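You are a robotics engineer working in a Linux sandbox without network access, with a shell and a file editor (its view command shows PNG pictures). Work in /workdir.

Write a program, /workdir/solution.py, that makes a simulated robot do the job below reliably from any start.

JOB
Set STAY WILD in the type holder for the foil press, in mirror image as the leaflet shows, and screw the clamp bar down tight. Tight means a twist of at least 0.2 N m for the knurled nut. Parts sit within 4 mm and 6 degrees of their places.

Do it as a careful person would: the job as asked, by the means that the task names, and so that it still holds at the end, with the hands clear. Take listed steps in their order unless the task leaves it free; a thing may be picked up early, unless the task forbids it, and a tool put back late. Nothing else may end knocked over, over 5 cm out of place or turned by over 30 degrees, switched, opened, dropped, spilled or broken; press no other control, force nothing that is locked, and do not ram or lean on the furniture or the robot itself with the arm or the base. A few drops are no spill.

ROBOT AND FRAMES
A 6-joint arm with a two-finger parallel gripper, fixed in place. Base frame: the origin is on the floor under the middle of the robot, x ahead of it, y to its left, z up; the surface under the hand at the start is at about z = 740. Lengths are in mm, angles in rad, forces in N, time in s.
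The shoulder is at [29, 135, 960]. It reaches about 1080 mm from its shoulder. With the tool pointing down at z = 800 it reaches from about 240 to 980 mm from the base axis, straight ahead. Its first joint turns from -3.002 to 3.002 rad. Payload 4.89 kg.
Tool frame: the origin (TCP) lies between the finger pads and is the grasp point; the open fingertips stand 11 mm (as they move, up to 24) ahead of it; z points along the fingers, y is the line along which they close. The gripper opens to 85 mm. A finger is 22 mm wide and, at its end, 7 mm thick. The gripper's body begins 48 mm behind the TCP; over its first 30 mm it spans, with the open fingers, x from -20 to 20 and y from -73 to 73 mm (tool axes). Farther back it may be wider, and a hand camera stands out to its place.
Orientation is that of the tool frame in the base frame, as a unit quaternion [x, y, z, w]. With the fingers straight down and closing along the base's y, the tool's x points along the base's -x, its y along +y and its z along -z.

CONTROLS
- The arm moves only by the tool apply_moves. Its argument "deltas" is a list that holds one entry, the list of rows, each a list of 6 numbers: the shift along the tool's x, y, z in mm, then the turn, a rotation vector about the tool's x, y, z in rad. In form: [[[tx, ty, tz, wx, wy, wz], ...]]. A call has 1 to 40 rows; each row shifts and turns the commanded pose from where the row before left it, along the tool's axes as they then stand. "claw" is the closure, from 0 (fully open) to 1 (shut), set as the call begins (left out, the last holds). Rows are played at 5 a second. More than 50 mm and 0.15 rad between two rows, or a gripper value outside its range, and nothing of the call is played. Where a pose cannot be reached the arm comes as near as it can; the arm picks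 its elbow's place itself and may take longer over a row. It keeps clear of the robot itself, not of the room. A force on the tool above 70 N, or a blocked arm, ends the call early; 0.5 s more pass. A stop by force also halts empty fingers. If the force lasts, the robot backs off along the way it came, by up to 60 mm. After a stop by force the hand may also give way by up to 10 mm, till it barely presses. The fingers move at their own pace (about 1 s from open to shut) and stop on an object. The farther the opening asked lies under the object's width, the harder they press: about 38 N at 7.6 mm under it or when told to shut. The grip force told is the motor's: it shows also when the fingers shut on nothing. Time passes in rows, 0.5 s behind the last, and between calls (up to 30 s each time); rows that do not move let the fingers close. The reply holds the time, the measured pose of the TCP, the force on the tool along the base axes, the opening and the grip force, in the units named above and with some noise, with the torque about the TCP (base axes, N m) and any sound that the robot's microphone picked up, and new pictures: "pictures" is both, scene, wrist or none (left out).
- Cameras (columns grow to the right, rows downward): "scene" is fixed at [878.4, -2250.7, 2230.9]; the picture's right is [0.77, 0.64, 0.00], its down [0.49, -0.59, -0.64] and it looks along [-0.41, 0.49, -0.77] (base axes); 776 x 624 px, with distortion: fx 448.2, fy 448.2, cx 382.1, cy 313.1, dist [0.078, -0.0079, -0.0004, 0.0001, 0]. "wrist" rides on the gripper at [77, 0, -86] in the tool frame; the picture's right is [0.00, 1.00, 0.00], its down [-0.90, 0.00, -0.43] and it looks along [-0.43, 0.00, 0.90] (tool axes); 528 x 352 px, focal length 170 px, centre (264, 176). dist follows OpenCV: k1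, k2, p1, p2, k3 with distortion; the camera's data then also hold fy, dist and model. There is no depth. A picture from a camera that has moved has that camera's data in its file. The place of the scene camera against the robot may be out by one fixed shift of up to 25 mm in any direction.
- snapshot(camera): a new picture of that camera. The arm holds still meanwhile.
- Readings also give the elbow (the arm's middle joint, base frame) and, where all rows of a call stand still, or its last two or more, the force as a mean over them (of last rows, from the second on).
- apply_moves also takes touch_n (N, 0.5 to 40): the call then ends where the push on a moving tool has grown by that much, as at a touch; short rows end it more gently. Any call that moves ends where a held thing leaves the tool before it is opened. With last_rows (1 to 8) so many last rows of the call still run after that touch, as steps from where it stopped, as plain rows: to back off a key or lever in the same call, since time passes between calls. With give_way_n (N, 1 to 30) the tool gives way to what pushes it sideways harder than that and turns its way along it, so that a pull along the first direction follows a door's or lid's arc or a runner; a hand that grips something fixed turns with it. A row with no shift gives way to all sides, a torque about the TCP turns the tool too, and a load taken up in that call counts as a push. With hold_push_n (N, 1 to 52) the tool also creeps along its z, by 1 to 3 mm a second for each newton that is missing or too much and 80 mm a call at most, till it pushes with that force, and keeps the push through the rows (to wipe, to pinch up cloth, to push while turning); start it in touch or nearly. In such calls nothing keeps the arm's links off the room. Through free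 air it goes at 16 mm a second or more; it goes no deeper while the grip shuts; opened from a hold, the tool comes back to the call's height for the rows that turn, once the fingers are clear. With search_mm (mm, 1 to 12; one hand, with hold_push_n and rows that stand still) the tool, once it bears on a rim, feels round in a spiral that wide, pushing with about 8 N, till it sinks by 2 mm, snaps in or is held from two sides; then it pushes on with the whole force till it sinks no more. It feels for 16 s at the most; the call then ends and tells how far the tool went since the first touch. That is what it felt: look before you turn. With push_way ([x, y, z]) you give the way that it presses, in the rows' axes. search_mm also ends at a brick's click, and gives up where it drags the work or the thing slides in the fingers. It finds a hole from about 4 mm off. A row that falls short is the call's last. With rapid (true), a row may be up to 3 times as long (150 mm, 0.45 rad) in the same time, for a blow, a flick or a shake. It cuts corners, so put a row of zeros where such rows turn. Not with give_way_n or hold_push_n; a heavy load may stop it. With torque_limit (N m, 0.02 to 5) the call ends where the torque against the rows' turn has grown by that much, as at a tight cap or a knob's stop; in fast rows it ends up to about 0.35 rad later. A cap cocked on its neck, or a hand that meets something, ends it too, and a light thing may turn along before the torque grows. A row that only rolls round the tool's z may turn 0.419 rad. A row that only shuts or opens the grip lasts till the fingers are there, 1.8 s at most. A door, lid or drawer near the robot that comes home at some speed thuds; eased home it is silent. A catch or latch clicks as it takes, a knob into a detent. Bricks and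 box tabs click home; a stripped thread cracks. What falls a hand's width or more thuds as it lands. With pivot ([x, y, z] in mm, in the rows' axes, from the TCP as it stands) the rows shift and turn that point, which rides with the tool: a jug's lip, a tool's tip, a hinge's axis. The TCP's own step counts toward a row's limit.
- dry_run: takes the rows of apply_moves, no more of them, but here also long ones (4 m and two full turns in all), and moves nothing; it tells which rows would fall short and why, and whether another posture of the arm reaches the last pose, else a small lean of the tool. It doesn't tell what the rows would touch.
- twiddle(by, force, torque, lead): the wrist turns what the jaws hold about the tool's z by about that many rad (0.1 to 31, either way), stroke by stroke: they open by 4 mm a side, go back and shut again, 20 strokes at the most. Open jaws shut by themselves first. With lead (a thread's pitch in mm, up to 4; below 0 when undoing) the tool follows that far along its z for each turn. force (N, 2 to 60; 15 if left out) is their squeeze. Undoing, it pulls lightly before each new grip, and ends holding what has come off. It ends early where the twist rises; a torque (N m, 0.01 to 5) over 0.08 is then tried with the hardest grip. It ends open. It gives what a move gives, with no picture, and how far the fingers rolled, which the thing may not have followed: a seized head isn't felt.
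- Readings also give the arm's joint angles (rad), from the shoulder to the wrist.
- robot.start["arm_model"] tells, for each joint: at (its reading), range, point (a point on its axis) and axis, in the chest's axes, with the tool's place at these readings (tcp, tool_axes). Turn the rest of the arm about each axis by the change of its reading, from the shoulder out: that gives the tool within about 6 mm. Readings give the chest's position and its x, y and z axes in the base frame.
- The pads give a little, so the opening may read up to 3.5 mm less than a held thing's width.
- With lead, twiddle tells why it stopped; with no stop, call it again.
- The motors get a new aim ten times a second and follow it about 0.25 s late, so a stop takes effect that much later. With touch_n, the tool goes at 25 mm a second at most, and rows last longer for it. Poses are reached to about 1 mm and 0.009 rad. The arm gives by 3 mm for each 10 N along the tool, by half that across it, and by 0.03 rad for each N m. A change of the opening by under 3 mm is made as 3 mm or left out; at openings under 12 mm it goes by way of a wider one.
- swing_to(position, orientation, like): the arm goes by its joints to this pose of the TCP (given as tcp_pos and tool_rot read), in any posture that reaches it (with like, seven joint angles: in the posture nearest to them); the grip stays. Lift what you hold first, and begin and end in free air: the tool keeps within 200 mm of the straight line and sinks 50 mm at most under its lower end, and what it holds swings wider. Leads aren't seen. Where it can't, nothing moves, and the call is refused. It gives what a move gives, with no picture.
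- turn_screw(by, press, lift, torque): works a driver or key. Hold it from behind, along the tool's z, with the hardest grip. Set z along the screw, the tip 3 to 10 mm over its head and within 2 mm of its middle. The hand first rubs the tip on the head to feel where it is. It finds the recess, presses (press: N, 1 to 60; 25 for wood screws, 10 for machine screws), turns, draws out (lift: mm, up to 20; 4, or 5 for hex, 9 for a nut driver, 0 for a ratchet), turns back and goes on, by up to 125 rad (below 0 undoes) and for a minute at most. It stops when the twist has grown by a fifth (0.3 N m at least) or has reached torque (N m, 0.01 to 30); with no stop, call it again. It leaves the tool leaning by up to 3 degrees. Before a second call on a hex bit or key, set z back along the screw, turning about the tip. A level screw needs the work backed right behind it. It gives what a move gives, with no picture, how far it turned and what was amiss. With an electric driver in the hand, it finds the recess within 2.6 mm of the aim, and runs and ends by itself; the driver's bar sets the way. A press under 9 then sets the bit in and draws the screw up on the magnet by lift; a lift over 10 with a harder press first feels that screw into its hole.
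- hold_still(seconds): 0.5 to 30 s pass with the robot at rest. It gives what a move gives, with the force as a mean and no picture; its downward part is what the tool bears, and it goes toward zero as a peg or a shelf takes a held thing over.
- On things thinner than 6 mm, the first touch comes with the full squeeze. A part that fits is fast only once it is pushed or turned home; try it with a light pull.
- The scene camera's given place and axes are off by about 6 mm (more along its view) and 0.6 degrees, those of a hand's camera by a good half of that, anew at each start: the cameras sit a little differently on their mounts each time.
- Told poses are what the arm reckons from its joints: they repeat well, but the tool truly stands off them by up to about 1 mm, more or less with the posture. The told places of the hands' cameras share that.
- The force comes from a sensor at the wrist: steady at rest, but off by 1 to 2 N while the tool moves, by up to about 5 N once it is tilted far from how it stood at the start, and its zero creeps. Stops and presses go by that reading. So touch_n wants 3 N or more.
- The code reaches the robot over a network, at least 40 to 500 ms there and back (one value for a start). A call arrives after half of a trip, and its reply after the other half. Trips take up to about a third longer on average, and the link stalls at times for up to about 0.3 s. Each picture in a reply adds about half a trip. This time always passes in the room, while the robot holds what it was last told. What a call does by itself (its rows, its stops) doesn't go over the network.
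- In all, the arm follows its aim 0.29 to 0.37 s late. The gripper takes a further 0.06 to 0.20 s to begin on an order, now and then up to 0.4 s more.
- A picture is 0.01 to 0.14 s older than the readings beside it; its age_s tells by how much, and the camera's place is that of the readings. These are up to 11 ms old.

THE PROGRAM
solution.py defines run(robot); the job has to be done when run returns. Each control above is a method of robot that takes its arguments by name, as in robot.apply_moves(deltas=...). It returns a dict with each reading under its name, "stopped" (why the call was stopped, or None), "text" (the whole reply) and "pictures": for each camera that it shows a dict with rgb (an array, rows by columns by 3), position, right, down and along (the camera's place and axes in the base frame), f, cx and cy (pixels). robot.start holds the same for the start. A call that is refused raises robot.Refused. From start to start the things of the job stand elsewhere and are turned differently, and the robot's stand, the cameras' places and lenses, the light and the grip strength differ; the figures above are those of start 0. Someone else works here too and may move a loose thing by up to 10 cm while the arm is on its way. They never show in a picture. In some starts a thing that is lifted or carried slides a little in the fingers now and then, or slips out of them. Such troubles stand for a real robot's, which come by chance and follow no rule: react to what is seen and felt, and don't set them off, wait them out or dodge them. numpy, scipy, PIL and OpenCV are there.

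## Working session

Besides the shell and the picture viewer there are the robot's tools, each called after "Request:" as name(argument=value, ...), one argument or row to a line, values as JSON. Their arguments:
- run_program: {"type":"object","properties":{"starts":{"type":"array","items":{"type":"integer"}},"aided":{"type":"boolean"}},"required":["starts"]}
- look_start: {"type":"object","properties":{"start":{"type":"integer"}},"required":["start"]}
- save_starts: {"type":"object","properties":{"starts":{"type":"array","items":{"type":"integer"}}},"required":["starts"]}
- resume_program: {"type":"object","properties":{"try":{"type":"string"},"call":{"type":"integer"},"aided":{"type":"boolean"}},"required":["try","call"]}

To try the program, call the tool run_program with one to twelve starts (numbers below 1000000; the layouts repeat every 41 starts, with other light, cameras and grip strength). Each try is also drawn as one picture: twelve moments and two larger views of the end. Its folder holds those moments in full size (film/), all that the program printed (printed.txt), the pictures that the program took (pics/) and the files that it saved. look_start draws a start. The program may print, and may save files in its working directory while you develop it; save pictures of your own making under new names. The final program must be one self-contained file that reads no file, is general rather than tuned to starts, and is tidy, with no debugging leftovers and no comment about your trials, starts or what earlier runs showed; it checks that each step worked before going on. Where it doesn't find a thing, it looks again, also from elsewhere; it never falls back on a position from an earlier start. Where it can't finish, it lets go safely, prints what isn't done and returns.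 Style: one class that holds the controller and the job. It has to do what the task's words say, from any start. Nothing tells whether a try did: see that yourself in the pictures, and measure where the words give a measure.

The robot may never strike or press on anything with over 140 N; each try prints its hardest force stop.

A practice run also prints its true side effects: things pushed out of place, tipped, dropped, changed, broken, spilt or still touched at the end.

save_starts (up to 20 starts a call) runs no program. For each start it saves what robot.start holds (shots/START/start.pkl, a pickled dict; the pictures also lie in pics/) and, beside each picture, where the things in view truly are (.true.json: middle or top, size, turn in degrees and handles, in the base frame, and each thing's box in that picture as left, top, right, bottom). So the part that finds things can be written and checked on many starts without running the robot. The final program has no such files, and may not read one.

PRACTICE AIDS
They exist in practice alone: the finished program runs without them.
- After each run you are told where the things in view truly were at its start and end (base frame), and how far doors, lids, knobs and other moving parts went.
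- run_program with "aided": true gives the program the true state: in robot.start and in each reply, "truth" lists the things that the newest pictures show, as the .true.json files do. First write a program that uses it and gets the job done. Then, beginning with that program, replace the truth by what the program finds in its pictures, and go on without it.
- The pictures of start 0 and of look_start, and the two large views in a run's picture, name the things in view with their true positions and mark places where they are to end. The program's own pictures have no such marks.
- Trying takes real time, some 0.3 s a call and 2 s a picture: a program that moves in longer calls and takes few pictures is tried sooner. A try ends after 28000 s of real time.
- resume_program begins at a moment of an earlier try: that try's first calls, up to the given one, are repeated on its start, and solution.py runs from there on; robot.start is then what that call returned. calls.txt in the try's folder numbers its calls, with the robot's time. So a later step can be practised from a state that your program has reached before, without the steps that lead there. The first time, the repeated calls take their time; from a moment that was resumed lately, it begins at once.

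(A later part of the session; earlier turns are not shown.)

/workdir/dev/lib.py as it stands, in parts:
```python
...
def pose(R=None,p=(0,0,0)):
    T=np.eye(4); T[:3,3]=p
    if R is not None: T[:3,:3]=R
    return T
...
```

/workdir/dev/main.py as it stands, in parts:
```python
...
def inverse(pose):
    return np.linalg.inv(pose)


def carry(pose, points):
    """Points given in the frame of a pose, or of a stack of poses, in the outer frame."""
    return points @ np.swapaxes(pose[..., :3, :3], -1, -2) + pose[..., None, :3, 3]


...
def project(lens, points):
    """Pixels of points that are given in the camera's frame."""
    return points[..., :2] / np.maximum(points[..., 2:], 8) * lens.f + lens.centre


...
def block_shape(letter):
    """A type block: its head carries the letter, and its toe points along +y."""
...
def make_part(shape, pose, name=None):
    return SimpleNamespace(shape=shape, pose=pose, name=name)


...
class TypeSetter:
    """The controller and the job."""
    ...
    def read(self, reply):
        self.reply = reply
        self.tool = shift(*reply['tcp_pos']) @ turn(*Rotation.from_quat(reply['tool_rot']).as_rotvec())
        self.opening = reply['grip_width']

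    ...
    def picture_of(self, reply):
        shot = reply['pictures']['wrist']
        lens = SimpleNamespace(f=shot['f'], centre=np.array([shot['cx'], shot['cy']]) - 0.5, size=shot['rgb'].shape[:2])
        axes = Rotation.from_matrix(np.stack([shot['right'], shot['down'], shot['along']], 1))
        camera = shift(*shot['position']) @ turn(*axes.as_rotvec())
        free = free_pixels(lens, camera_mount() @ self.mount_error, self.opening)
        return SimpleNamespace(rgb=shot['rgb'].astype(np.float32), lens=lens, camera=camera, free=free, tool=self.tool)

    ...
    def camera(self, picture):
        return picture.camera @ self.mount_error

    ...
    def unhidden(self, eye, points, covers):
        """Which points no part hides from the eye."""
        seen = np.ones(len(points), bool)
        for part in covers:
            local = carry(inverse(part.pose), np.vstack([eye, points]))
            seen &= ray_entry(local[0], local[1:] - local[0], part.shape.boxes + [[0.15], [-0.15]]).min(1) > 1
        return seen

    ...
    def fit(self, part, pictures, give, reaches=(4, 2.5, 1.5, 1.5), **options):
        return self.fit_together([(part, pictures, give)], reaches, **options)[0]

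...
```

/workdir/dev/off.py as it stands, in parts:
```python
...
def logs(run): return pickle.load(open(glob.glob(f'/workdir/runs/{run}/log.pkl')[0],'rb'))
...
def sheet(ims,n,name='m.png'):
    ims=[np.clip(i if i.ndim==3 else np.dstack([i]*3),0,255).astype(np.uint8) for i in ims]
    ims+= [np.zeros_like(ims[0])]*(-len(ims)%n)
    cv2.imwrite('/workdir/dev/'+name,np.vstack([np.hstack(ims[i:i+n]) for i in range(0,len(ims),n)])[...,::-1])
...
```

View /workdir/runs/013_start19/film.png

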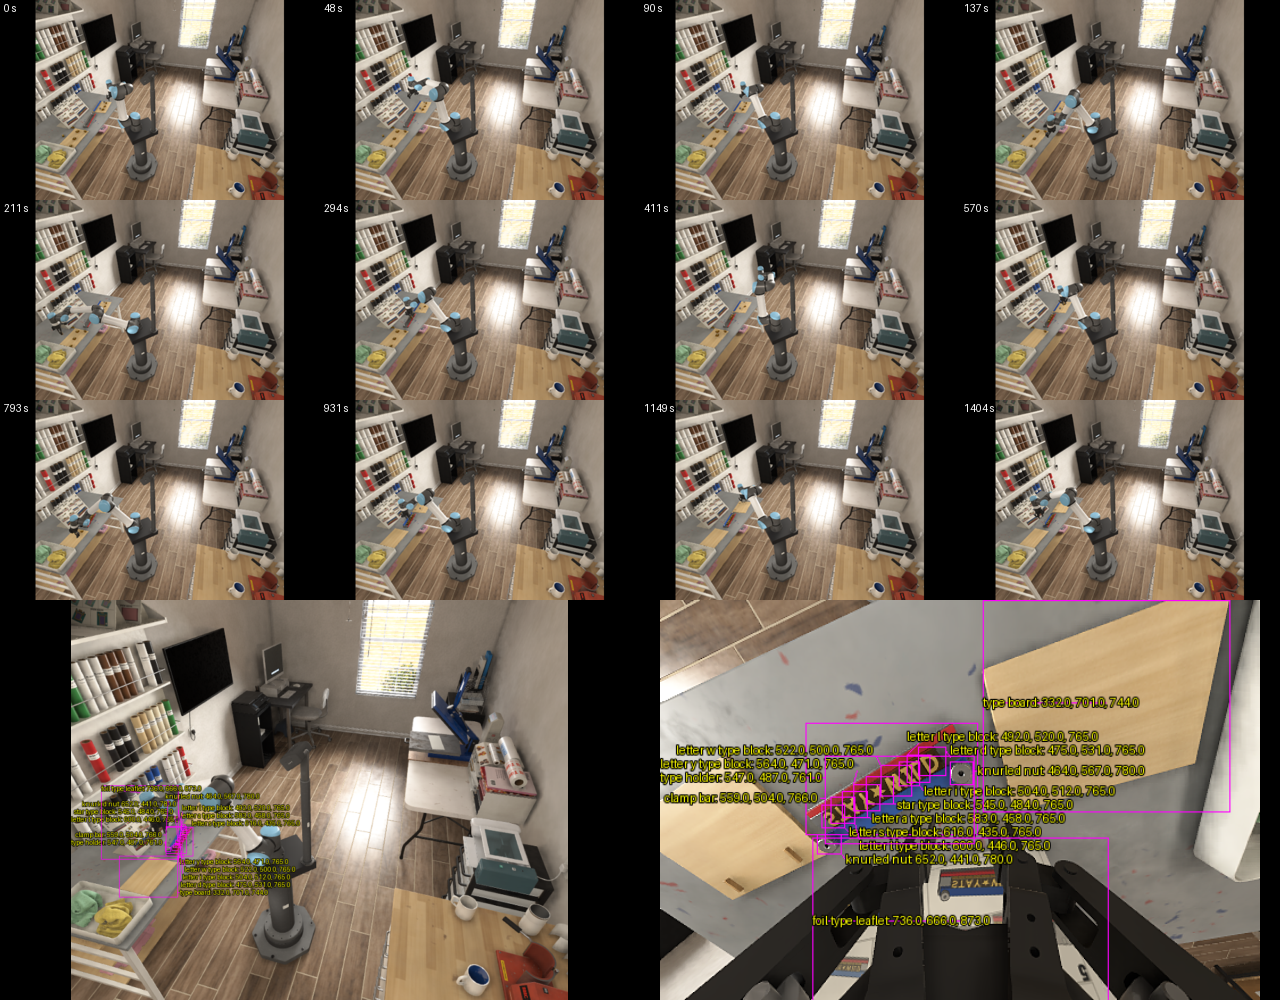

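```bash
cd /workdir; cut -c1-330 runs/013_start19/out.txt | tail -48; echo; grep -v -e confirm -e ' holder ' runs/013_start13/out.txt | cut -c1-330 | tail -95
```

```text
 263  850.9 holder 0.87 38 [-0.    0.24  0.    0.    0.    0.  ]
 263  850.9 tips [-14.06  -4.02   6.14   7.81  -4.02   8.45]
 263  850.9 MISHAP D the block has slid in the fingers
 265  855.2 put down True [384.18 615.2  748.  ] 6.03
 266  858.2 hold D 0.69 62 1 moved [ 0.1  -0.02 -0.07 -0.    0.01 -0.  ]
 268  863.7 touched down [-0.53 -0.25  3.74]
 274  881.7 confirm D 0.82 0.75 106 [-0.07 -0.07 -0.01 -0.    0.    0.02]
 275  885.3 confirm D 0.8 0.71 103 [-0.49 -0.03 -0.02 -0.    0.   -0.01]
 276  887.5 closed 28.1 23.9 [ 0.71  0.79 -0.62  0.   -0.   -0.01]
 277  890.3 hold D 0.72 63 1 moved [ 1.5  -0.03 -1.59 -0.   -0.08  0.  ]
 278  893.2 hold D 0.76 62 1 moved [ 0.21 -0.02  0.17 -0.   -0.   -0.  ]
 278  893.2 holder 0.87 38 [-0.    0.31  0.    0.    0.    0.01]
 278  893.2 tips [-13.41  -4.05   9.19   8.52  -4.05  10.98]
 280  899.6 down [-1.38 -0.02  1.84] [-0.3, -0.9, 0.0]
 282  905.1 placed D 0.81 0.8 87 [-0.72  0.24  1.84  0.   -0.    0.01]
 283  912.2 confirm bar 0.85 0.46 113 [ 0.77 -0.26 -0.03  0.    0.   -0.  ]
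 284  916.1 confirm bar 0.92 0.62 73 [-0.19  0.25 -0.04  0.    0.    0.  ]
 285  918.4 closed 24.8 23.9 [ 0.81  0.49 -0.58  0.   -0.    0.  ]
 286  921.2 hold bar 0.87 55 1 moved [0.36 0.1  1.14 0.   0.   0.  ]
 287  924.9 hold bar 0.84 51 1 moved [-0.41 -0.04 -0.18 -0.    0.   -0.  ]
 287  924.9 holder 0.92 58 [-0.1   0.36 -0.   -0.   -0.    0.  ]
 289  931.0 stud [ 0.14  0.05 -7.19] False
 291  936.1 placed bar 0.74 0.5 126 [-0.53 -0.13  0.11  0.   -0.    0.  ]
 292  941.2 confirm first nut 0.69 0.69 48 [-0.05 -0.42  0.   -0.   -0.    0.  ]
 293  944.9 confirm first nut 0.65 0.65 48 [ 0.15 -0.13  0.   -0.   -0.    0.  ]
 294  946.9 closed 25.2 24.0 [ 0.24  0.98 -0.69  0.   -0.    0.  ]
 295  949.6 hold first nut 0.63 33 1 moved [-0.95  0.51  0.61  0.    0.   -0.  ]
 296  952.7 hold first nut 0.72 33 1 moved [ 0.04  0.08 -1.19 -0.    0.    0.  ]
 296  952.7 holder 0.76 144 [ 0.39  0.07 -0.03  0.   -0.   -0.  ]
 298  958.7 stud [ 0.61  0.06 -6.85] False
 299 1025.7 twiddle 5.95 38.1 None ['chest axes: [[1.0, 0.0, 0.0], [0.0, 1.0, 0.0], [0.0, 0.0, 1.0]]', 'fingers rolled: 18.85', 'strokes: 7']
 300 1091.5 twiddle 2.05 38.1 None ['chest axes: [[1.0, 0.0, 0.0], [0.0, 1.0, 0.0], [0.0, 0.0, 1.0]]', 'fingers rolled: 15.708', 'strokes: 6']
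 301 1117.7 twiddle -0.55 38.1 the twist at the wrist rose to the torque asked for ['fingers rolled: 2.199', 'strokes: 3', 'stopped: the twist at the wrist rose to the torque asked for']
 310 1134.8 tighten 24.8 -0.01 [0.19, 0.22, 0.23, 0.27, 0.27, 0.33]
 313 1143.8 confirm second nut 0.59 0.59 48 [-0.11  0.55 -0.   -0.   -0.    0.  ]
 314 1147.5 confirm second nut 0.52 0.52 48 [-0.29 -0.82  0.01  0.   -0.   -0.  ]
 315 1149.3 confirm second nut 0.51 0.51 48 [ 0.6   0.37 -0.01  0.    0.    0.  ]
 316 1151.5 closed 25.2 24.2 [ 0.21 -0.17 -0.4  -0.    0.    0.  ]
 317 1154.3 hold second nut 0.55 32 1 moved [-0.86  0.01  1.06  0.    0.    0.  ]
 318 1159.0 hold second nut 0.56 31 1 moved [ 3.07  0.01 -4.41  0.   -0.    0.  ]
 318 1159.0 holder 0.75 144 [ 0.19 -1.11 -0.01 -0.    0.    0.  ]
 320 1163.5 stud [ 0.63 -0.09  3.7 ] True
 321 1172.0 search [-0.28  0.11 -4.01] stopped in row 5: it sank and bears again, or is held from two sides; the commanded pose is now the measured one
 322 1240.0 twiddle 8.79 38.1 None ['chest axes: [[1.0, 0.0, 0.0], [0.0, 1.0, 0.0], [0.0, 0.0, 1.0]]', 'fingers rolled: 18.5', 'strokes: 7']
 323 1304.8 twiddle 5.87 38.1 None ['chest axes: [[1.0, 0.0, 0.0], [0.0, 1.0, 0.0], [0.0, 0.0, 1.0]]', 'fingers rolled: 15.708', 'strokes: 6']
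 324 1342.7 twiddle 4.59 38.1 the twist at the wrist rose to the torque asked for ['fingers rolled: 5.271', 'strokes: 4', 'stopped: the twist at the wrist rose to the torque asked for']
 357 1395.4 tighten 25.2 0.04 [0.09, 0.13, 0.18, 0.12, 0.18, 0.22, 0.3, 0.3, 0.21, 0.19, 0.17, 0.15, 0.08, 0.04, 0.12, 0.1, 0.1, 0.07, 0.07, 0.05, 0.02, 0.06, 0.08, 0.15, 0.23, 0.28, 0.26, 0.19, 0.21, 0.19]
 360 1403.8 cpu 40.51

 295  929.8 stud [ 0.21  0.28 -2.58] True
 296  943.7 search [  2.04   1.08 -12.17] stopped in row 5: it sank and bears again, or is held from two sides; the commanded pose is now the measured one
 298  948.4 placed bar 0.77 0.56 124 [ 0.51  0.35  0.22 -0.   -0.   -0.  ]
 301  957.1 closed 24.5 33.7 [-0.27  0.13 -0.18  0.   -0.01 -0.  ]
 302  959.7 hold first nut 0.65 31 1 moved [ 0.41  0.9  -0.37  0.    0.   -0.  ]
 303  963.1 hold first nut 0.73 31 1 moved [ 0.57 -0.74  0.21 -0.   -0.    0.  ]
 305  968.3 stud [-0.35 -0.39 -5.88] False
 306 1033.5 twiddle 7.86 37.4 None ['chest axes: [[1.0, 0.0, 0.0], [0.0, 1.0, 0.0], [0.0, 0.0, 1.0]]', 'fingers rolled: 18.85', 'strokes: 7']
 307 1096.8 twiddle 3.95 38.1 None ['chest axes: [[1.0, 0.0, 0.0], [0.0, 1.0, 0.0], [0.0, 0.0, 1.0]]', 'fingers rolled: 15.708', 'strokes: 6']
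 308 1135.2 twiddle 1.86 38.1 the twist at the wrist rose to the torque asked for ['fingers rolled: 5.306', 'strokes: 4', 'stopped: the twist at the wrist rose to the torque asked for']
 319 1152.3 tighten 24.8 -0.01 [0.14, 0.19, 0.19, 0.22, 0.25, 0.31, 0.3, 0.34]
 325 1167.9 closed 25.2 34.0 [ 0.25 -0.49 -0.09 -0.    0.   -0.  ]
 326 1170.5 hold second nut 0.6 33 6 moved [-3.72  0.02  3.75  0.   -0.25  0.  ]
 327 1174.7 hold second nut 0.61 34 1 moved [-3.58  0.    3.7   0.    0.    0.  ]
 329 1179.7 stud [-1.17  0.76 -7.12] False
 330 1201.9 twiddle 6.62 0.0 the grip shut on nothing ['fingers rolled: 3.142', 'strokes: 2', 'stopped: the grip shut on nothing']
 331 1204.4 twiddle 3.83 0.0 the jaws are shut, and hold nothing ['fingers rolled: 0.0', 'strokes: 0', 'stopped: the jaws are shut, and hold nothing']
 332 1206.8 twiddle 3.83 0.0 the jaws are shut, and hold nothing ['fingers rolled: 0.0', 'strokes: 0', 'stopped: the jaws are shut, and hold nothing']
 333 1209.3 twiddle 3.83 0.0 the jaws are shut, and hold nothing ['fingers rolled: 0.0', 'strokes: 0', 'stopped: the jaws are shut, and hold nothing']
 334 1211.8 twiddle 3.83 0.0 the jaws are shut, and hold nothing ['fingers rolled: 0.0', 'strokes: 0', 'stopped: the jaws are shut, and hold nothing']
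 335 1214.3 twiddle 3.83 0.0 the jaws are shut, and hold nothing ['fingers rolled: 0.0', 'strokes: 0', 'stopped: the jaws are shut, and hold nothing']
 368 1255.2 tighten 5.6 0.01 [0.04, 0.03, 0.02, 0.02, 0.03, 0.01, 0.0, 0.0, 0.02, 0.04, 0.05, 0.07, 0.07, 0.06, 0.06, 0.05, 0.05, 0.05, 0.05, 0.03, 0.01, 0.02, 0.02, 0.01, -0.01, 0.02, 0.05, 0.06, 0.07, 0.07]
 402 1298.6 tighten 5.6 0.0 [0.04, 0.05, 0.04, 0.03, 0.02, 0.0, 0.01, 0.01, 0.02, 0.03, 0.04, 0.05, 0.09, 0.06, 0.06, 0.06, 0.06, 0.07, 0.06, 0.06, 0.03, 0.04, 0.04, 0.03, 0.01, 0.01, 0.03, 0.05, 0.05, 0.07]
 436 1341.6 tighten 5.6 0.0 [0.04, 0.05, 0.03, 0.03, 0.02, 0.01, 0.01, 0.01, 0.02, 0.06, 0.06, 0.06, 0.07, 0.07, 0.07, 0.06, 0.06, 0.06, 0.07, 0.04, 0.05, 0.04, 0.02, 0.02, -0.02, 0.02, 0.03, 0.04, 0.07, 0.07]
 470 1385.1 tighten 5.6 -0.01 [0.07, 0.05, 0.04, 0.04, 0.03, 0.02, 0.01, 0.03, 0.04, 0.05, 0.08, 0.09, 0.08, 0.07, 0.07, 0.07, 0.09, 0.06, 0.06, 0.01, 0.05, 0.04, 0.04, 0.03, -0.01, 0.04, 0.03, 0.04, 0.07, 0.07]
 472 1389.7 MISHAP second nut the nut is not tight
 487 1434.9 leaflet 0.65
 487 1434.9 tote 0.85
 490 1451.6 nut [180.16 806.57 748.  ] [176.58 810.29 740.11] 0.18 0.0
 490 1451.6 nut [154.27 786.14 740.  ] [153.42 786.27 740.2 ] 0.17 0.0
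 493 1462.2 nut [429.27 432.2  740.  ] [423.08 439.   738.51] 0.21 0.0
 495 1469.7 nut [ 95.29 745.77 740.  ] [109.54 744.82 743.77] 0.14 0.62
 496 1472.7 nut [209.36 834.56 748.  ] [206.63 841.23 740.05] 0.14 0.0
 498 1480.3 nut [414.09 461.62 740.  ] [417.01 455.78 737.26] 0.22 0.35
 501 1492.5 nut [561.07  -5.71 740.  ] [564.53 -13.72 742.46] 0.22 0.0
 501 1492.5 stock [('S', array([546. , 599.9, 763.9]), 0), ('T', array([531.9, 587.2, 763.3]), 0), ('A', array([516.4, 571.4, 764.2]), 0), ('Y', array([500.7, 555.9, 762.4]), 0), ('*', array([483.8, 539.6, 763.6]), 0), ('W', array([464.1, 520.5, 763.4]), 0), ('I', array([447.9, 504.5, 763.6]), 0), ('L', array([437.3, 494.3, 761.
 514 1535.8 leaflet 0.63
 514 1535.8 tote 0.84
 517 1551.7 nut [177.72 803.41 748.  ] [164.64 816.19 745.82] 0.21 0.49
 520 1561.7 nut [168.7  562.71 740.  ] [172.58 556.06 737.34] 0.25 0.23
 521 1565.5 nut [205.33 832.62 748.  ] [198.73 836.93 742.6 ] 0.15 0.0
 522 1568.4 nut [152.54 777.36 748.  ] [141.21 798.49 753.75] 0.22 0.95
 524 1574.0 nut [ 77.18 653.62 740.  ] [ 79.27 649.29 740.7 ] 0.18 0.0
 525 1576.8 nut [ 96.53 636.14 740.  ] [ 85.33 630.72 738.12] 0.16 0.39
 526 1579.8 nut [ 94.07 744.19 740.  ] [ 94.19 748.34 739.74] 0.13 0.0
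 526 1579.8 stock [('S', array([546. , 599.9, 763.9]), 0), ('T', array([531.9, 587.2, 763.3]), 0), ('A', array([516.4, 571.4, 764.2]), 0), ('Y', array([500.7, 555.9, 762.4]), 0), ('*', array([483.8, 539.6, 763.6]), 0), ('W', array([464.1, 520.5, 763.4]), 0), ('I', array([447.9, 504.5, 763.6]), 0), ('L', array([437.3, 494.3, 761.
 539 1623.0 leaflet 0.65
 539 1623.0 tote 0.84
 540 1636.8 nut [931.42 607.89 740.  ] [921.58 600.45 739.65] 0.08 0.0
 543 1648.6 nut [429.27 432.2  740.  ] [420.93 435.85 737.61] 0.18 0.0
 548 1675.1 nut [180.16 806.57 748.  ] [168.86 821.99 746.41] 0.23 0.6
 549 1677.7 nut [152.11 802.97 740.  ] [146.68 801.76 737.44] 0.17 0.47
 552 1687.0 nut [170.28 561.49 740.  ] [168.94 551.59 741.91] 0.16 0.54
 554 1692.8 nut [ 95.29 745.77 740.  ] [103.33 739.58 743.19] 0.14 0.51
 556 1698.2 nut [200.08 829.09 748.  ] [192.95 833.45 747.04] 0.15 0.0
 556 1698.2 stock [('S', array([546. , 599.9, 763.9]), 0), ('T', array([531.9, 587.2, 763.3]), 0), ('A', array([516.4, 571.4, 764.2]), 0), ('Y', array([500.7, 555.9, 762.4]), 0), ('*', array([483.8, 539.6, 763.6]), 0), ('W', array([464.1, 520.5, 763.4]), 0), ('I', array([447.9, 504.5, 763.6]), 0), ('L', array([437.3, 494.3, 761.
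 569 1741.6 leaflet 0.62
 569 1741.6 tote 0.84
 572 1755.7 nut [168.7  562.71 740.  ] [170.37 555.15 739.63] 0.23 0.0
 575 1769.8 nut [192.39 822.4  740.  ] [193.76 829.59 737.85] 0.14 0.0
 578 1780.5 nut [428.05 430.62 740.  ] [430.98 417.29 743.06] 0.2 0.62
 579 1785.2 nut [153.69 801.75 740.  ] [154.48 798.09 738.77] 0.16 0.62
Traceback (most recent call last):
  File "solution.py", line 1499, in run
    try: dev(J)
         ~~~^^^
  File "solution.py", line 1503, in dev
    def dev(J): J.run()
                ~~~~~^^
  File "solution.py", line 1473, in run
    self.install(name)
    ~~~~~~~~~~~~^^^^^^
  File "solution.py", line 1451, in install
    self.take_stock()
    ~~~~~~~~~~~~~~~^^
  File "solution.py", line 1055, in take_stock
    nut = self.read_nut(spot, self.look_closely(spot + 12 * UP, pictures))
  File "solution.py", line 979, in read_nut
    nut = max((self.fit_resting(guess, pictures, (6, 4, 2.5, 1.5)) for guess in guesses), key=lambda fit: fit.support)
  File "solution.py", line 979, in <genexpr>
    nut = max((self.fit_resting(guess, pictures, (6, 4, 2.5, 1.5)) for guess in guesses), key=lambda fit: fit.support)
               ~~~~~~~~~~~~~~~~^^^^^^^^^^^^^^^^^^^^^^^^^^^^^^^^^^^
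  File "solution.py", line 953, in fit_resting
    loose = self.fit(part, pictures, LOOSE, reaches, **options)
  File "solution.py", line 680, in fit
    return self.fit_together([(part, pictures, give)], reaches, **options)[0]
           ~~~~~~~~~~~~~~~~~^^^^^^^^^^^^^^^^^^^^^^^^^^^^^^^^^^^^^^^^^^^^^^
  File "solution.py", line 657, in fit_together
    found = [np.vstack([self.measure_edges(picture, fit, reach, covers, creases) for picture in pictures])
             ~~~~~~~~~^^^^^^^^^^^^^^^^^^^^^^^^^^^^^^^^^^^^^^^^^^^^^^^^^^^^^^^^^^^^^^^^^^^^^^^^^^^^^^^^^^^^
ValueError: need at least one array to concatenate
 579 1785.2 cpu 80.41
```

```bash
cd /workdir/dev; cat > v.py <<'EOF'
# view: run calls... -> sheet of wrist pictures (zoom on the lower middle if -z)
from off import *
a=sys.argv[1:]; z='-z' in a; a=[x for x in a if x!='-z']
L=logs(a[0]); ims=[]
for k in a[1:]:
    k=int(k); l=L[k]
    if not l.get('pictures'): print(k,'no picture'); continue
    im=l['pictures']['wrist']['rgb']
    im=cv2.resize(im[130:290,164:364],None,fx=2.5,fy=2.5,interpolation=cv2.INTER_CUBIC) if z else im.copy()
    cv2.putText(im,str(k),(4,16),0,0.55,(255,255,0),2); ims.append(im)
sheet(ims,3)
EOF
cat > c.py <<'EOF'
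# calls: run a b
from off import *
L=logs(sys.argv[1])
for k in range(int(sys.argv[2]),min(len(L),int(sys.argv[3])+1)):
    l=L[k]; a=dict(l['args']); n=len(a.pop('deltas',[[]])[0])
    print(k,l['t'],l['call'][:7],n,a,l['tcp_pos'],'F',l['wrist_force'],'T',l['wrist_torque'],'w',l['grip_width'],l['finger_force'],(l['stopped'] or '')[:90],[x for x in l['text'].split('\n') if 'sound' in x or 'hear' in x])
EOF
python c.py 013_start13 322 331; python c.py 013_start19 106 110; grep -n -B4 'slipped' ../runs/013_start13/out.txt | cut -c1-150;  python v.py 013_start13 -z 323 324 326 327 302 303
```

```text
322 1161.0 apply_m 15 {'pictures': 'wrist', 'claw': 0.47058823529411764} [782.8, 211.7, 817.3] F [0.2, 0.2, -0.2] T [-0.05, 0.09, -0.01] w 44.8 0.0  []
323 1164.4 apply_m 11 {'pictures': 'wrist', 'touch_n': 5.0} [781.7, 212.7, 776.4] F [0.3, -0.5, 0.1] T [0.07, 0.08, 0.0] w 44.8 0.1  []
324 1165.9 apply_m 2 {'pictures': 'wrist', 'touch_n': 5.0} [782.3, 212.0, 777.8] F [0.7, -0.1, -0.2] T [0.01, 0.15, -0.01] w 44.8 0.1  []
325 1167.9 apply_m 1 {'pictures': 'none', 'claw': 1.0} [781.8, 211.4, 777.8] F [0.8, 0.2, 0.0] T [0.03, 0.16, -0.02] w 25.2 34.0  []
326 1170.5 apply_m 8 {'pictures': 'wrist'} [782.3, 212.3, 818.2] F [-0.1, 0.3, -1.0] T [-0.04, 0.03, -0.03] w 25.2 33.5  []
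327 1174.7 apply_m 15 {'pictures': 'wrist'} [387.3, 482.4, 837.5] F [0.3, -1.0, -0.7] T [0.15, 0.08, -0.03] w 25.2 33.7  []
328 1176.3 apply_m 2 {'pictures': 'none'} [385.1, 479.0, 827.0] F [0.5, -0.4, -0.6] T [0.04, 0.11, -0.04] w 25.2 34.3  []
329 1179.7 apply_m 12 {'pictures': 'none', 'touch_n': 5.0} [384.8, 478.1, 815.6] F [0.3, -0.4, -0.4] T [0.06, 0.07, -0.01] w 25.2 33.9  []
330 1201.9 twiddle 0 {'by': 31.0, 'force': 15, 'torque': 0.08, 'lead': 1.0} [384.3, 477.1, 812.8] F [0.4, -1.0, -0.7] T [0.11, 0.11, -0.02] w 0.0 27.4 the grip shut on nothing ['heard: thud, thud']
331 1204.4 twiddle 0 {'by': 30.323498006047124, 'force': 15, 'torque': 0.08, 'lead': 1.0} [384.3, 477.1, 812.8] F [0.5, -1.1, -0.4] T [0.12, 0.12, -0.04] w 0.0 27.8 the jaws are shut, and hold nothing []
106 377.7 apply_m 1 {'pictures': 'none', 'claw': 1.0} [302.4, 704.1, 782.6] F [0.3, -0.1, -0.2] T [0.01, 0.05, 0.01] w 28.1 24.1  []
107 380.6 apply_m 8 {'pictures': 'wrist'} [302.4, 703.7, 822.7] F [0.0, 0.1, -2.5] T [0.0, 0.0, 0.0] w 28.1 23.7  []
108 383.1 apply_m 13 {'pictures': 'wrist'} [419.4, 595.9, 830.3] F [0.0, -0.3, -0.7] T [0.05, 0.01, -0.01] w 0.0 18.9 stopped in row 5: the held thing left the tool; the commanded pose is now the measured one []
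109 384.7 apply_m 1 {} [419.4, 595.9, 830.4] F [-0.1, 0.0, -0.5] T [0.01, -0.01, -0.01] w 0.0 19.0  []
110 386.5 apply_m 1 {'pictures': 'none', 'claw': 0.9058823529411765} [419.4, 595.9, 830.4] F [0.2, -0.2, -0.4] T [0.04, 0.04, -0.01] w 8.0 0.1  []
123- 171  545.0 touched down [ 0.53  0.32 -0.55]
124- 177  563.9 confirm L 0.73 0.6 75 [ 0.37 -0.04 -0.02 -0.   -0.   -0.02]
125- 178  567.5 confirm L 0.65 0.59 74 [-0.05 -0.15 -0.02 -0.   -0.   -0.  ]
126- 179  569.5 closed 28.0 34.0 [ 0.15 -0.07 -0.38  0.    0.   -0.  ]
127: 180  571.3 MISHAP L the part slipped out of the fingers
--
130- 199  631.8 stock [('D', array([279.8, 607.2, 757.9]), 0), ('first nut', array([698.3, 374. , 758.8]), 0), ('second nut', array([781.3, 211.4, 758
131- 200  637.2 confirm L 0.72 0.59 76 [ 0.2  -0.1  -0.02 -0.   -0.   -0.02]
132- 201  640.8 confirm L 0.66 0.58 74 [ 0.09 -0.11 -0.02  0.   -0.    0.  ]
133- 202  643.4 closed 28.0 34.0 [ 0.21 -0.27 -0.16 -0.    0.01 -0.01]
134: 203  645.0 MISHAP L the part slipped out of the fingers
--
153- 239  770.0 holder 0.83 38 [ 0.33  0.16 -0.    0.   -0.   -0.  ]
154- 239  770.0 tips [ 11.07  -3.99   9.14 -10.9   -3.99   8.18]
155- 239  770.0 MISHAP D the block has slid in the fingers
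156- 241  773.8 put down True [309.57 615.17 748.  ] 2.5
157: 242  776.0 MISHAP D the part slipped out of the fingers
```

View /workdir/dev/m.png

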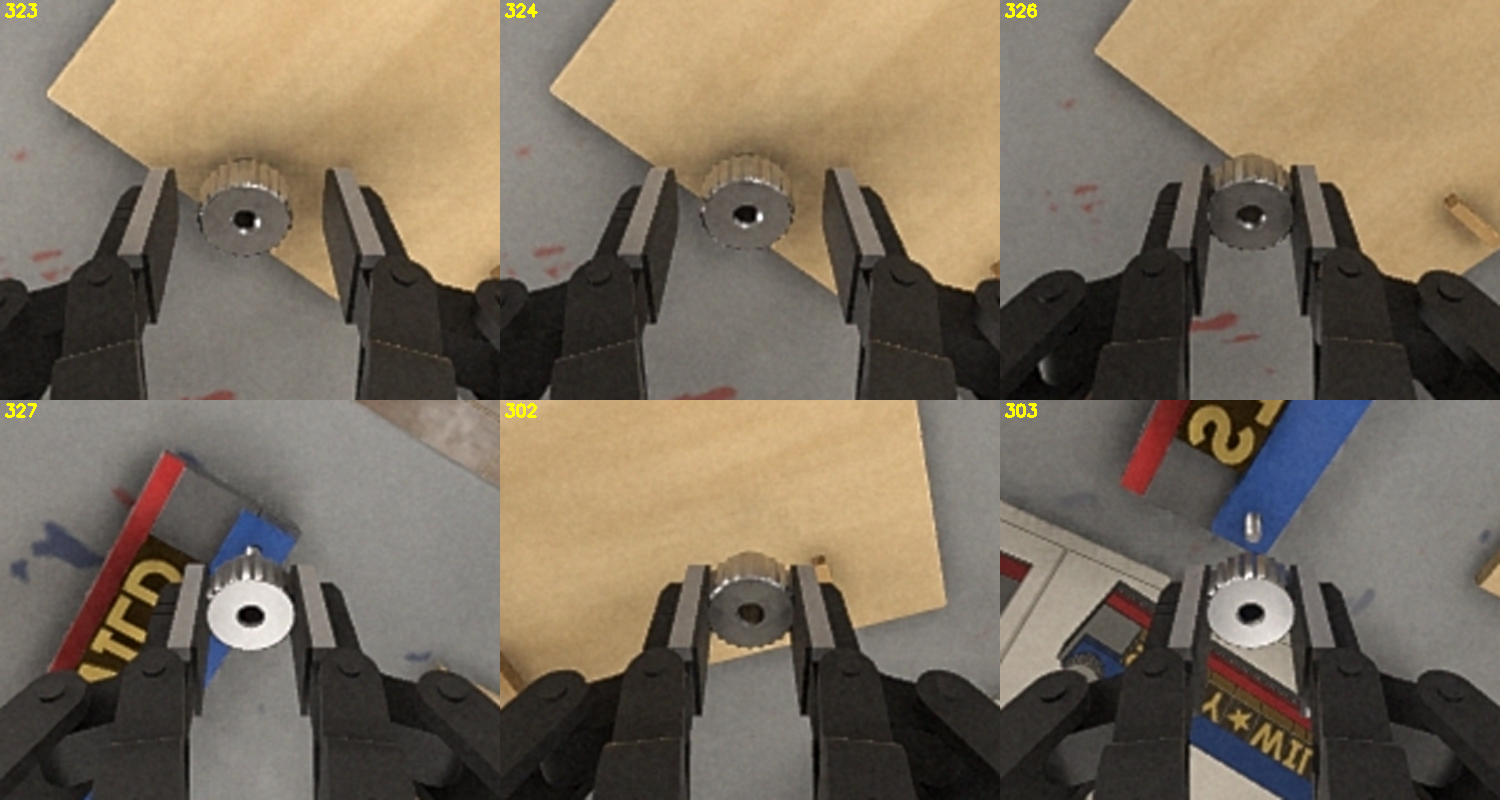

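```bash
cd /workdir/dev; ls ../runs/013_start19; cp main.py main013.py
cat > rep.py <<'EOF'
"""replay a logged run through a given main file"""
import sys,pickle,glob,numpy as np
from types import SimpleNamespace
class End(Exception): pass
class Fake:
    class Refused(Exception): pass
    def __init__(s,L,stop=None): s.L=L; s.k=0; s.start=L[0]; s.stop=stop or len(L)-1
    def __getattr__(s,name):
        def call(**a):
            if s.k>=s.stop: raise End()
            s.k+=1
            if s.L[s.k]['call']!=name: raise End(f'diverged at {s.k}')
            return s.L[s.k]
        return call
def load(f):
    G={'__name__':'m'}; exec(compile(open(f).read(),f,'exec'),G); return SimpleNamespace(**G)
def logs(run): return pickle.load(open(f'/workdir/runs/{run}/log.pkl','rb'))
EOF
cat > t15.py <<'EOF'
from rep import *
M=load('main013.py')
for run in sys.argv[1:]:
    L=logs(run); R=Fake(L); J=M.TypeSetter(R); rec=[]
    orig=M.TypeSetter.check_hold; origc=M.TypeSetter.confirm
    def ch(picture):
        h=J.held; rec.append(('hold',R.k,h.name,h.pose.copy(),h.width,id(h),J.mount_error.copy())); keep.append(h); orig(J,picture)
    def cf(part,picture):
        origc(J,part,picture); rec.append(('confirm',R.k,part.name,part.pose.copy(),0,0,J.mount_error.copy()))
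    def note(*w):
        if w[0] in('down','touched down','stud','search'): rec.append((w[0],R.k,J.held.name,J.held.pose.copy(),w[1],0,0))
    keep=[]; J.check_hold=ch; J.confirm=cf; J.note=note
    try: J.run()
    except Exception as e: print(repr(e))
    pickle.dump(rec,open(f'hold_{run}.pkl','wb')); print(run,R.k,len(L),len(rec))
EOF
python t15.py 013_start19 013_start8 2>&1 | grep -v slid & python t15.py 013_start13 | grep -v slid; wait
```

```text
calls.txt
film
film.png
log.pkl
out.txt
pics
printed.txt
solution.py
*: the part slipped out of the fingers
The line is set and the clamp bar is screwed down.
013_start19 360 361 115
The line is set and the clamp bar is screwed down.
013_start8 406 407 144
L: the part slipped out of the fingers
L: the part slipped out of the fingers
D: the part slipped out of the fingers
second nut: the nut is not tight
ValueError('need at least one array to concatenate')
013_start13 579 580 103
```

```bash
cd /workdir/dev; cat > t16.py <<'EOF'
from rep import *
M=load('main013.py'); np.set_printoptions(precision=2,suppress=True,linewidth=200,sign=' ',floatmode='fixed')
for run in sys.argv[1:]:
    L=logs(run); J=M.TypeSetter(Fake(L)); rec=pickle.load(open(f'hold_{run}.pkl','rb')); last=None; line=''
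    for kind,k,name,pose,w,i,me in rec:
        if kind=='hold':
            if i!=last: P0=pose; last=i; print(line); line=f'{k:4d} {name[:6]:6s}'
            J.mount_error=me; J.read(L[k]); p=J.picture_of(L[k])
            sh=M.NUT if 'nut' in name else M.BAR if name=='bar' else M.block_shape(name)
            e=M.make_part(sh,J.tool@P0); ax=np.abs(P0[2,:3])
            a=J.fit(e,[p],np.r_[0.01+5*(ax>0.8),1e-4,1e-4,1e-4],(4,2.5,1.5))
            b=J.fit(e,[p],np.r_[0.3+5*(ax>0.8),1e-2,1e-2,1e-2],(4,2.5,1.5))
            d=lambda f:(M.inverse(J.tool)@f.pose)[:3,3]-P0[:3,3]
            line+=f' | z {d(a)[2]:5.2f} s {a.support:.2f} xz {d(b)[::2]} s {b.support:.2f}'
        elif kind in('down','touched down'):
            J.read(L[k]); dz=(J.tool@P0)[2,3]-(J.tool@pose)[2,3]
            line+=f' || touch {w[2]+dz:5.2f}'
    print(line)
EOF
python t16.py 013_start19 013_start8 013_start13
```

```text
  52 S      | z -0.28 s 0.70 xz [-0.12 -0.16] s 0.72 | z  0.59 s 0.73 xz [-0.10  0.63] s 0.75 || touch  8.16 || touch  0.96
  65 T      | z -0.42 s 0.63 xz [-0.11 -0.31] s 0.67 | z -0.03 s 0.63 xz [-0.10  0.06] s 0.67 || touch  0.64
  75 A      | z  0.06 s 0.64 xz [-0.07  0.20] s 0.71 | z -0.09 s 0.63 xz [-0.05 -0.05] s 0.70 || touch  0.45
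  85 Y      | z -0.71 s 0.57 xz [ 0.28 -0.88] s 0.87 | z -0.13 s 0.70 xz [-0.05  0.00] s 0.87 || touch  0.55
  97 Y      | z -0.37 s 0.63 xz [-0.09 -0.26] s 0.65 | z -0.09 s 0.62 xz [-0.12  0.04] s 0.63 || touch  1.34
 107 *      | z -0.30 s 0.71 xz [-0.12 -0.19] s 0.74
 131 *      | z -0.53 s 0.73 xz [-0.11 -0.44] s 0.75 | z -0.25 s 0.63 xz [-0.12 -0.07] s 0.72 || touch  0.22
 141 W      | z -0.42 s 0.71 xz [-0.09 -0.40] s 0.73 | z -0.75 s 0.62 xz [-0.10 -0.70] s 0.64 | z  0.78 s 0.68 xz [-0.16  0.98] s 0.69 || touch  3.02
 156 W      | z -0.00 s 0.74 xz [-0.07 -0.05] s 0.75 | z -0.42 s 0.70 xz [-0.05 -0.51] s 0.73 || touch  0.26
 166 I      | z -0.34 s 0.51 xz [-0.03 -0.37] s 0.51 | z  0.53 s 0.57 xz [ 0.02  0.49] s 0.62 || touch  0.25
 176 L      | z  0.67 s 0.68 xz [-0.08  0.63] s 0.71 | z -0.95 s 0.55 xz [-0.12 -0.93] s 0.56 || touch  0.58
 187 D      | z -0.16 s 0.65 xz [-0.01 -0.17] s 0.67 | z -0.41 s 0.77 xz [-0.03 -0.36] s 0.77 | z  0.52 s 0.70 xz [ 0.02  0.48] s 0.73 || touch  0.20
 202 D      | z  0.27 s 0.68 xz [-0.06  0.27] s 0.69 | z  0.45 s 0.68 xz [-0.05  0.47] s 0.74 | z -0.08 s 0.60 xz [-0.07 -0.01] s 0.69 || touch  0.47
 217 D      | z  0.41 s 0.63 xz [-0.07  0.47] s 0.70 | z  0.03 s 0.61 xz [-0.10  0.18] s 0.71 | z  0.31 s 0.67 xz [-0.06  0.30] s 0.70 || touch  0.92
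 232 D      | z -0.63 s 0.66 xz [-0.09 -0.56] s 0.70 | z -0.59 s 0.68 xz [-0.11 -0.52] s 0.72 | z -0.23 s 0.68 xz [-0.09 -0.18] s 0.72 || touch  0.23
 247 D      | z -0.48 s 0.58 xz [-0.12 -0.27] s 0.63 | z  0.11 s 0.69 xz [-0.13  0.24] s 0.70 | z  0.04 s 0.63 xz [-0.09  0.14] s 0.68 || touch  1.01
 262 D      | z -0.19 s 0.78 xz [-0.07 -0.05] s 0.80 | z -0.25 s 0.82 xz [-0.10 -0.12] s 0.81 | z -0.41 s 0.71 xz [-0.06 -0.25] s 0.74 || touch  0.95
 277 D      | z  0.02 s 0.63 xz [-0.08  0.07] s 0.69 | z  0.53 s 0.72 xz [-0.05  0.61] s 0.75 || touch  0.45
 286 bar    | z  0.30 s 0.80 xz [ 0.16  1.08] s 0.90 | z  0.82 s 0.85 xz [-0.03  0.74] s 0.86
 295 first  | z -0.79 s 0.57 xz [-0.03 -0.68] s 0.59 | z -1.78 s 0.62 xz [-0.01 -1.76] s 0.68
 317 second | z  0.11 s 0.55 xz [-0.01  0.12] s 0.55 | z -0.24 s 0.53 xz [ 0.02 -0.30] s 0.53

  53 S      | z  0.09 s 0.68 xz [-0.04  0.06] s 0.68 | z -1.48 s 0.64 xz [-0.04 -1.39] s 0.65 || touch  0.16
  63 T      | z  0.25 s 0.67 xz [-0.04  0.25] s 0.68 | z -0.94 s 0.63 xz [ 0.03 -0.99] s 0.64 | z -0.67 s 0.58 xz [-0.06 -0.68] s 0.62 || touch  0.32
  78 T      | z  0.46 s 0.63 xz [-0.08  0.45] s 0.65 | z  1.10 s 0.61 xz [ 0.01  1.07] s 0.62 | z  0.57 s 0.61 xz [-0.08  0.54] s 0.64 || touch  0.03
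  93 T      | z -0.10 s 0.65 xz [-0.05 -0.12] s 0.66 | z -0.30 s 0.71 xz [-0.06 -0.29] s 0.73 || touch -0.16
 103 A      | z -0.24 s 0.53 xz [-0.05 -0.16] s 0.59 | z -1.02 s 0.66 xz [-0.09 -1.00] s 0.67 || touch -0.13
 113 Y      | z -0.19 s 0.59 xz [-0.06 -0.17] s 0.62 | z -1.49 s 0.60 xz [-0.06 -1.50] s 0.64 || touch  0.91
 123 *      | z -0.58 s 0.58 xz [-0.08 -0.60] s 0.60 | z -0.89 s 0.63 xz [-0.08 -0.87] s 0.64 || touch  0.73
 133 W      | z -0.33 s 0.64 xz [-0.08 -0.30] s 0.65 | z -0.29 s 0.68 xz [-0.10 -0.31] s 0.69 || touch  0.63
 143 I      | z  0.25 s 0.60 xz [-0.02  0.18] s 0.61 | z -1.10 s 0.64 xz [ 0.05 -1.15] s 0.64 | z -0.47 s 0.52 xz [-0.02 -0.50] s 0.52 || touch  0.47
 158 I      | z -0.27 s 0.55 xz [-0.03 -0.32] s 0.56 | z -0.82 s 0.54 xz [ 0.01 -0.86] s 0.54 || touch  0.53
 168 L      | z  0.47 s 0.53 xz [-0.03  0.46] s 0.57 | z  0.13 s 0.41 xz [ 0.02  0.07] s 0.42 | z -0.18 s 0.60 xz [-0.04 -0.17] s 0.63 || touch  1.01
 183 L      | z -0.63 s 0.45 xz [-0.03 -0.57] s 0.45 | z  0.89 s 0.45 xz [ 0.02  0.81] s 0.47 | z  0.19 s 0.50 xz [-0.04  0.20] s 0.50 || touch  0.96
 198 L      | z -1.07 s 0.40 xz [-0.04 -1.05] s 0.41 | z  0.56 s 0.49 xz [ 0.04  0.53] s 0.51 | z -1.39 s 0.41 xz [-0.04 -1.37] s 0.41 || touch  0.92
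 213 L      | z  0.52 s 0.52 xz [-0.04  0.53] s 0.52 | z  3.40 s 0.47 xz [ 0.02  3.31] s 0.49 | z  1.96 s 0.47 xz [-0.04  2.00] s 0.48 || touch  3.37
 228 L      | z -0.36 s 0.45 xz [-0.05 -0.34] s 0.47 | z  1.22 s 0.47 xz [ 0.04  1.12] s 0.49 | z -0.24 s 0.48 xz [-0.04 -0.21] s 0.48 || touch  1.04
 243 L      | z -0.05 s 0.46 xz [-0.01 -0.01] s 0.48 | z  0.79 s 0.44 xz [ 0.02  0.75] s 0.45 | z  0.73 s 0.67 xz [-0.04  0.72] s 0.68 || touch  0.97
 258 L      | z  0.03 s 0.50 xz [-0.03  0.01] s 0.51 | z  1.10 s 0.39 xz [ 0.03  1.04] s 0.42 | z  0.46 s 0.52 xz [-0.03  0.51] s 0.55 || touch  1.02
 275 L      | z -0.97 s 0.41 xz [-0.04 -0.96] s 0.41 | z  0.57 s 0.41 xz [ 0.03  0.41] s 0.46 | z -0.71 s 0.39 xz [-0.03 -0.70] s 0.41 || touch  0.76
 290 L      | z -0.53 s 0.55 xz [-0.04 -0.55] s 0.55 | z  0.30 s 0.51 xz [ 0.03  0.29] s 0.52 | z  0.18 s 0.52 xz [-0.03  0.15] s 0.54 || touch  0.58
 305 L      | z -0.52 s 0.50 xz [-0.05 -0.51] s 0.52 | z  0.69 s 0.47 xz [ 0.02  0.65] s 0.47 || touch  0.40
 315 D      | z  0.82 s 0.54 xz [ 0.00  0.61] s 0.59 | z -0.26 s 0.61 xz [ 0.05 -0.37] s 0.62 | z -0.74 s 0.42 xz [-0.04 -0.83] s 0.42 || touch  0.87
 330 D      | z -0.97 s 0.40 xz [-0.04 -1.10] s 0.44 | z -0.78 s 0.67 xz [-0.07 -0.80] s 0.69 || touch -0.25
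 339 bar    | z -5.71 s 0.45 xz [-0.09  0.50] s 0.83 | z  0.29 s 0.76 xz [-0.05  0.49] s 0.82
 348 first  | z -0.21 s 0.66 xz [ 0.04 -0.32] s 0.67 | z  0.18 s 0.63 xz [ 0.04  0.04] s 0.64
 378 second | z -1.12 s 0.55 xz [-0.01 -1.14] s 0.56 | z -0.69 s 0.58 xz [ 0.03 -0.80] s 0.61

  48 S      | z  0.23 s 0.60 xz [-0.05  0.27] s 0.72 | z -0.44 s 0.72 xz [-0.02 -0.43] s 0.74 | z -0.98 s 0.58 xz [-0.06 -0.91] s 0.70 || touch  0.62
  63 S      | z -0.90 s 0.61 xz [-0.05 -0.89] s 0.67 | z -0.24 s 0.68 xz [-0.05 -0.22] s 0.72 || touch  0.91
  73 T      | z  0.11 s 0.64 xz [-0.06  0.12] s 0.65 | z  2.66 s 0.64 xz [ 0.01  2.68] s 0.65 | z  2.88 s 0.67 xz [-0.07  2.86] s 0.68 || touch  4.24
  88 T      | z -0.27 s 0.68 xz [-0.07 -0.23] s 0.69 | z  3.29 s 0.78 xz [-0.04  3.30] s 0.79 || touch  4.04
  98 A      | z  0.12 s 0.68 xz [-0.06  0.13] s 0.72 | z -1.04 s 0.69 xz [-0.08 -0.98] s 0.72 || touch  1.03
 108 Y      | z -0.29 s 0.70 xz [-0.08 -0.25] s 0.73 | z  0.02 s 0.72 xz [-0.08  0.07] s 0.74 || touch  2.07
 119 *      | z -0.76 s 0.53 xz [-0.10 -0.40] s 0.68 | z -1.22 s 0.66 xz [-0.11 -1.09] s 0.73 || touch  0.81
 129 W      | z  0.02 s 0.66 xz [-0.08  0.01] s 0.69 | z -1.06 s 0.68 xz [-0.08 -1.06] s 0.69 || touch  1.64
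 139 I      | z  0.36 s 0.63 xz [-0.03  0.37] s 0.66 | z  2.22 s 0.63 xz [ 0.04  2.20] s 0.67 || touch  4.35
 149 L      | z -0.51 s 0.53 xz [-0.03 -0.56] s 0.57 | z -1.27 s 0.42 xz [-0.01 -1.23] s 0.42 | z -0.92 s 0.52 xz [-0.06 -0.90] s 0.55 || touch  0.08
 165 L      | z -0.09 s 0.48 xz [-0.01 -0.07] s 0.49 | z  0.74 s 0.46 xz [-0.01  0.75] s 0.46 | z  0.41 s 0.68 xz [-0.05  0.44] s 0.69 || touch  0.18
 228 L      | z -0.63 s 0.38 xz [-0.05 -0.73] s 0.43 | z -0.46 s 0.50 xz [ 0.01 -0.47] s 0.50 || touch  1.30
 238 D      | z -0.23 s 0.55 xz [-0.05 -0.27] s 0.61 | z -0.78 s 0.51 xz [ 0.03 -0.73] s 0.53
 265 D      | z -0.40 s 0.58 xz [-0.19 -0.32] s 0.63 | z -1.01 s 0.75 xz [-0.55 -0.92] s 0.77 || touch  0.87
 277 D      | z -0.30 s 0.42 xz [-0.06 -0.37] s 0.44 | z  0.24 s 0.66 xz [ 0.04  0.25] s 0.69 || touch 23.16 || touch 20.79 || touch  0.49
 292 bar    | z  0.09 s 0.44 xz [ 0.08  0.96] s 0.88 | z  0.77 s 0.76 xz [-0.28  0.95] s 0.84
 302 first  | z  0.13 s 0.62 xz [-0.01  0.22] s 0.62 | z  0.96 s 0.71 xz [ 0.04  0.92] s 0.71
 326 second | z  0.60 s 0.55 xz [ 0.00  0.54] s 0.58 | z  0.58 s 0.71 xz [ 0.03  0.50] s 0.71
```

```bash
cd /workdir/dev; cat > t17.py <<'EOF'
from rep import *
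import cv2
M=load('main013.py')
ims=[]
for run,ks in (('013_start8',(53,54,113,114,213,214)),('013_start13',(108,109,129,130,139,140))):
    L=logs(run); J=M.TypeSetter(Fake(L)); rec=pickle.load(open(f'hold_{run}.pkl','rb')); last=None
    for kind,k,name,pose,w,i,me in rec:
        if kind=='hold':
            if i!=last: P0=pose; last=i
            if k not in ks: continue
            J.mount_error=me; J.read(L[k]); p=J.picture_of(L[k]); sh=M.block_shape(name); e=M.make_part(sh,J.tool@P0)
            cam=J.camera(p); pts=M.carry(e.pose,sh.points); pts=pts[J.unhidden(cam[:3,3],pts,[e])]
            px=M.project(p.lens,M.carry(M.inverse(cam),pts)); c=np.array([264,208]); R,Z=42,4.4
            A=np.array([[Z,0,Z*(R-c[0])],[0,Z,Z*(R-c[1])]]); im=cv2.warpAffine(p.rgb,A,(int(2*R*Z),)*2,flags=cv2.INTER_CUBIC); im=np.clip(im*1.4,0,255).astype(np.uint8)
            for q in px@A[:,:2].T+A[:,2]: cv2.circle(im,tuple(np.round(q).astype(int)),1,(0,255,255),-1)
            cv2.putText(im,str(k),(4,16),0,0.55,(255,255,0),2); ims.append(im)
cv2.imwrite('m.png',np.vstack([np.hstack(ims[i:i+4]) for i in range(0,12,4)])[...,::-1])
EOF
python t17.py
```

```text
(no output)
```

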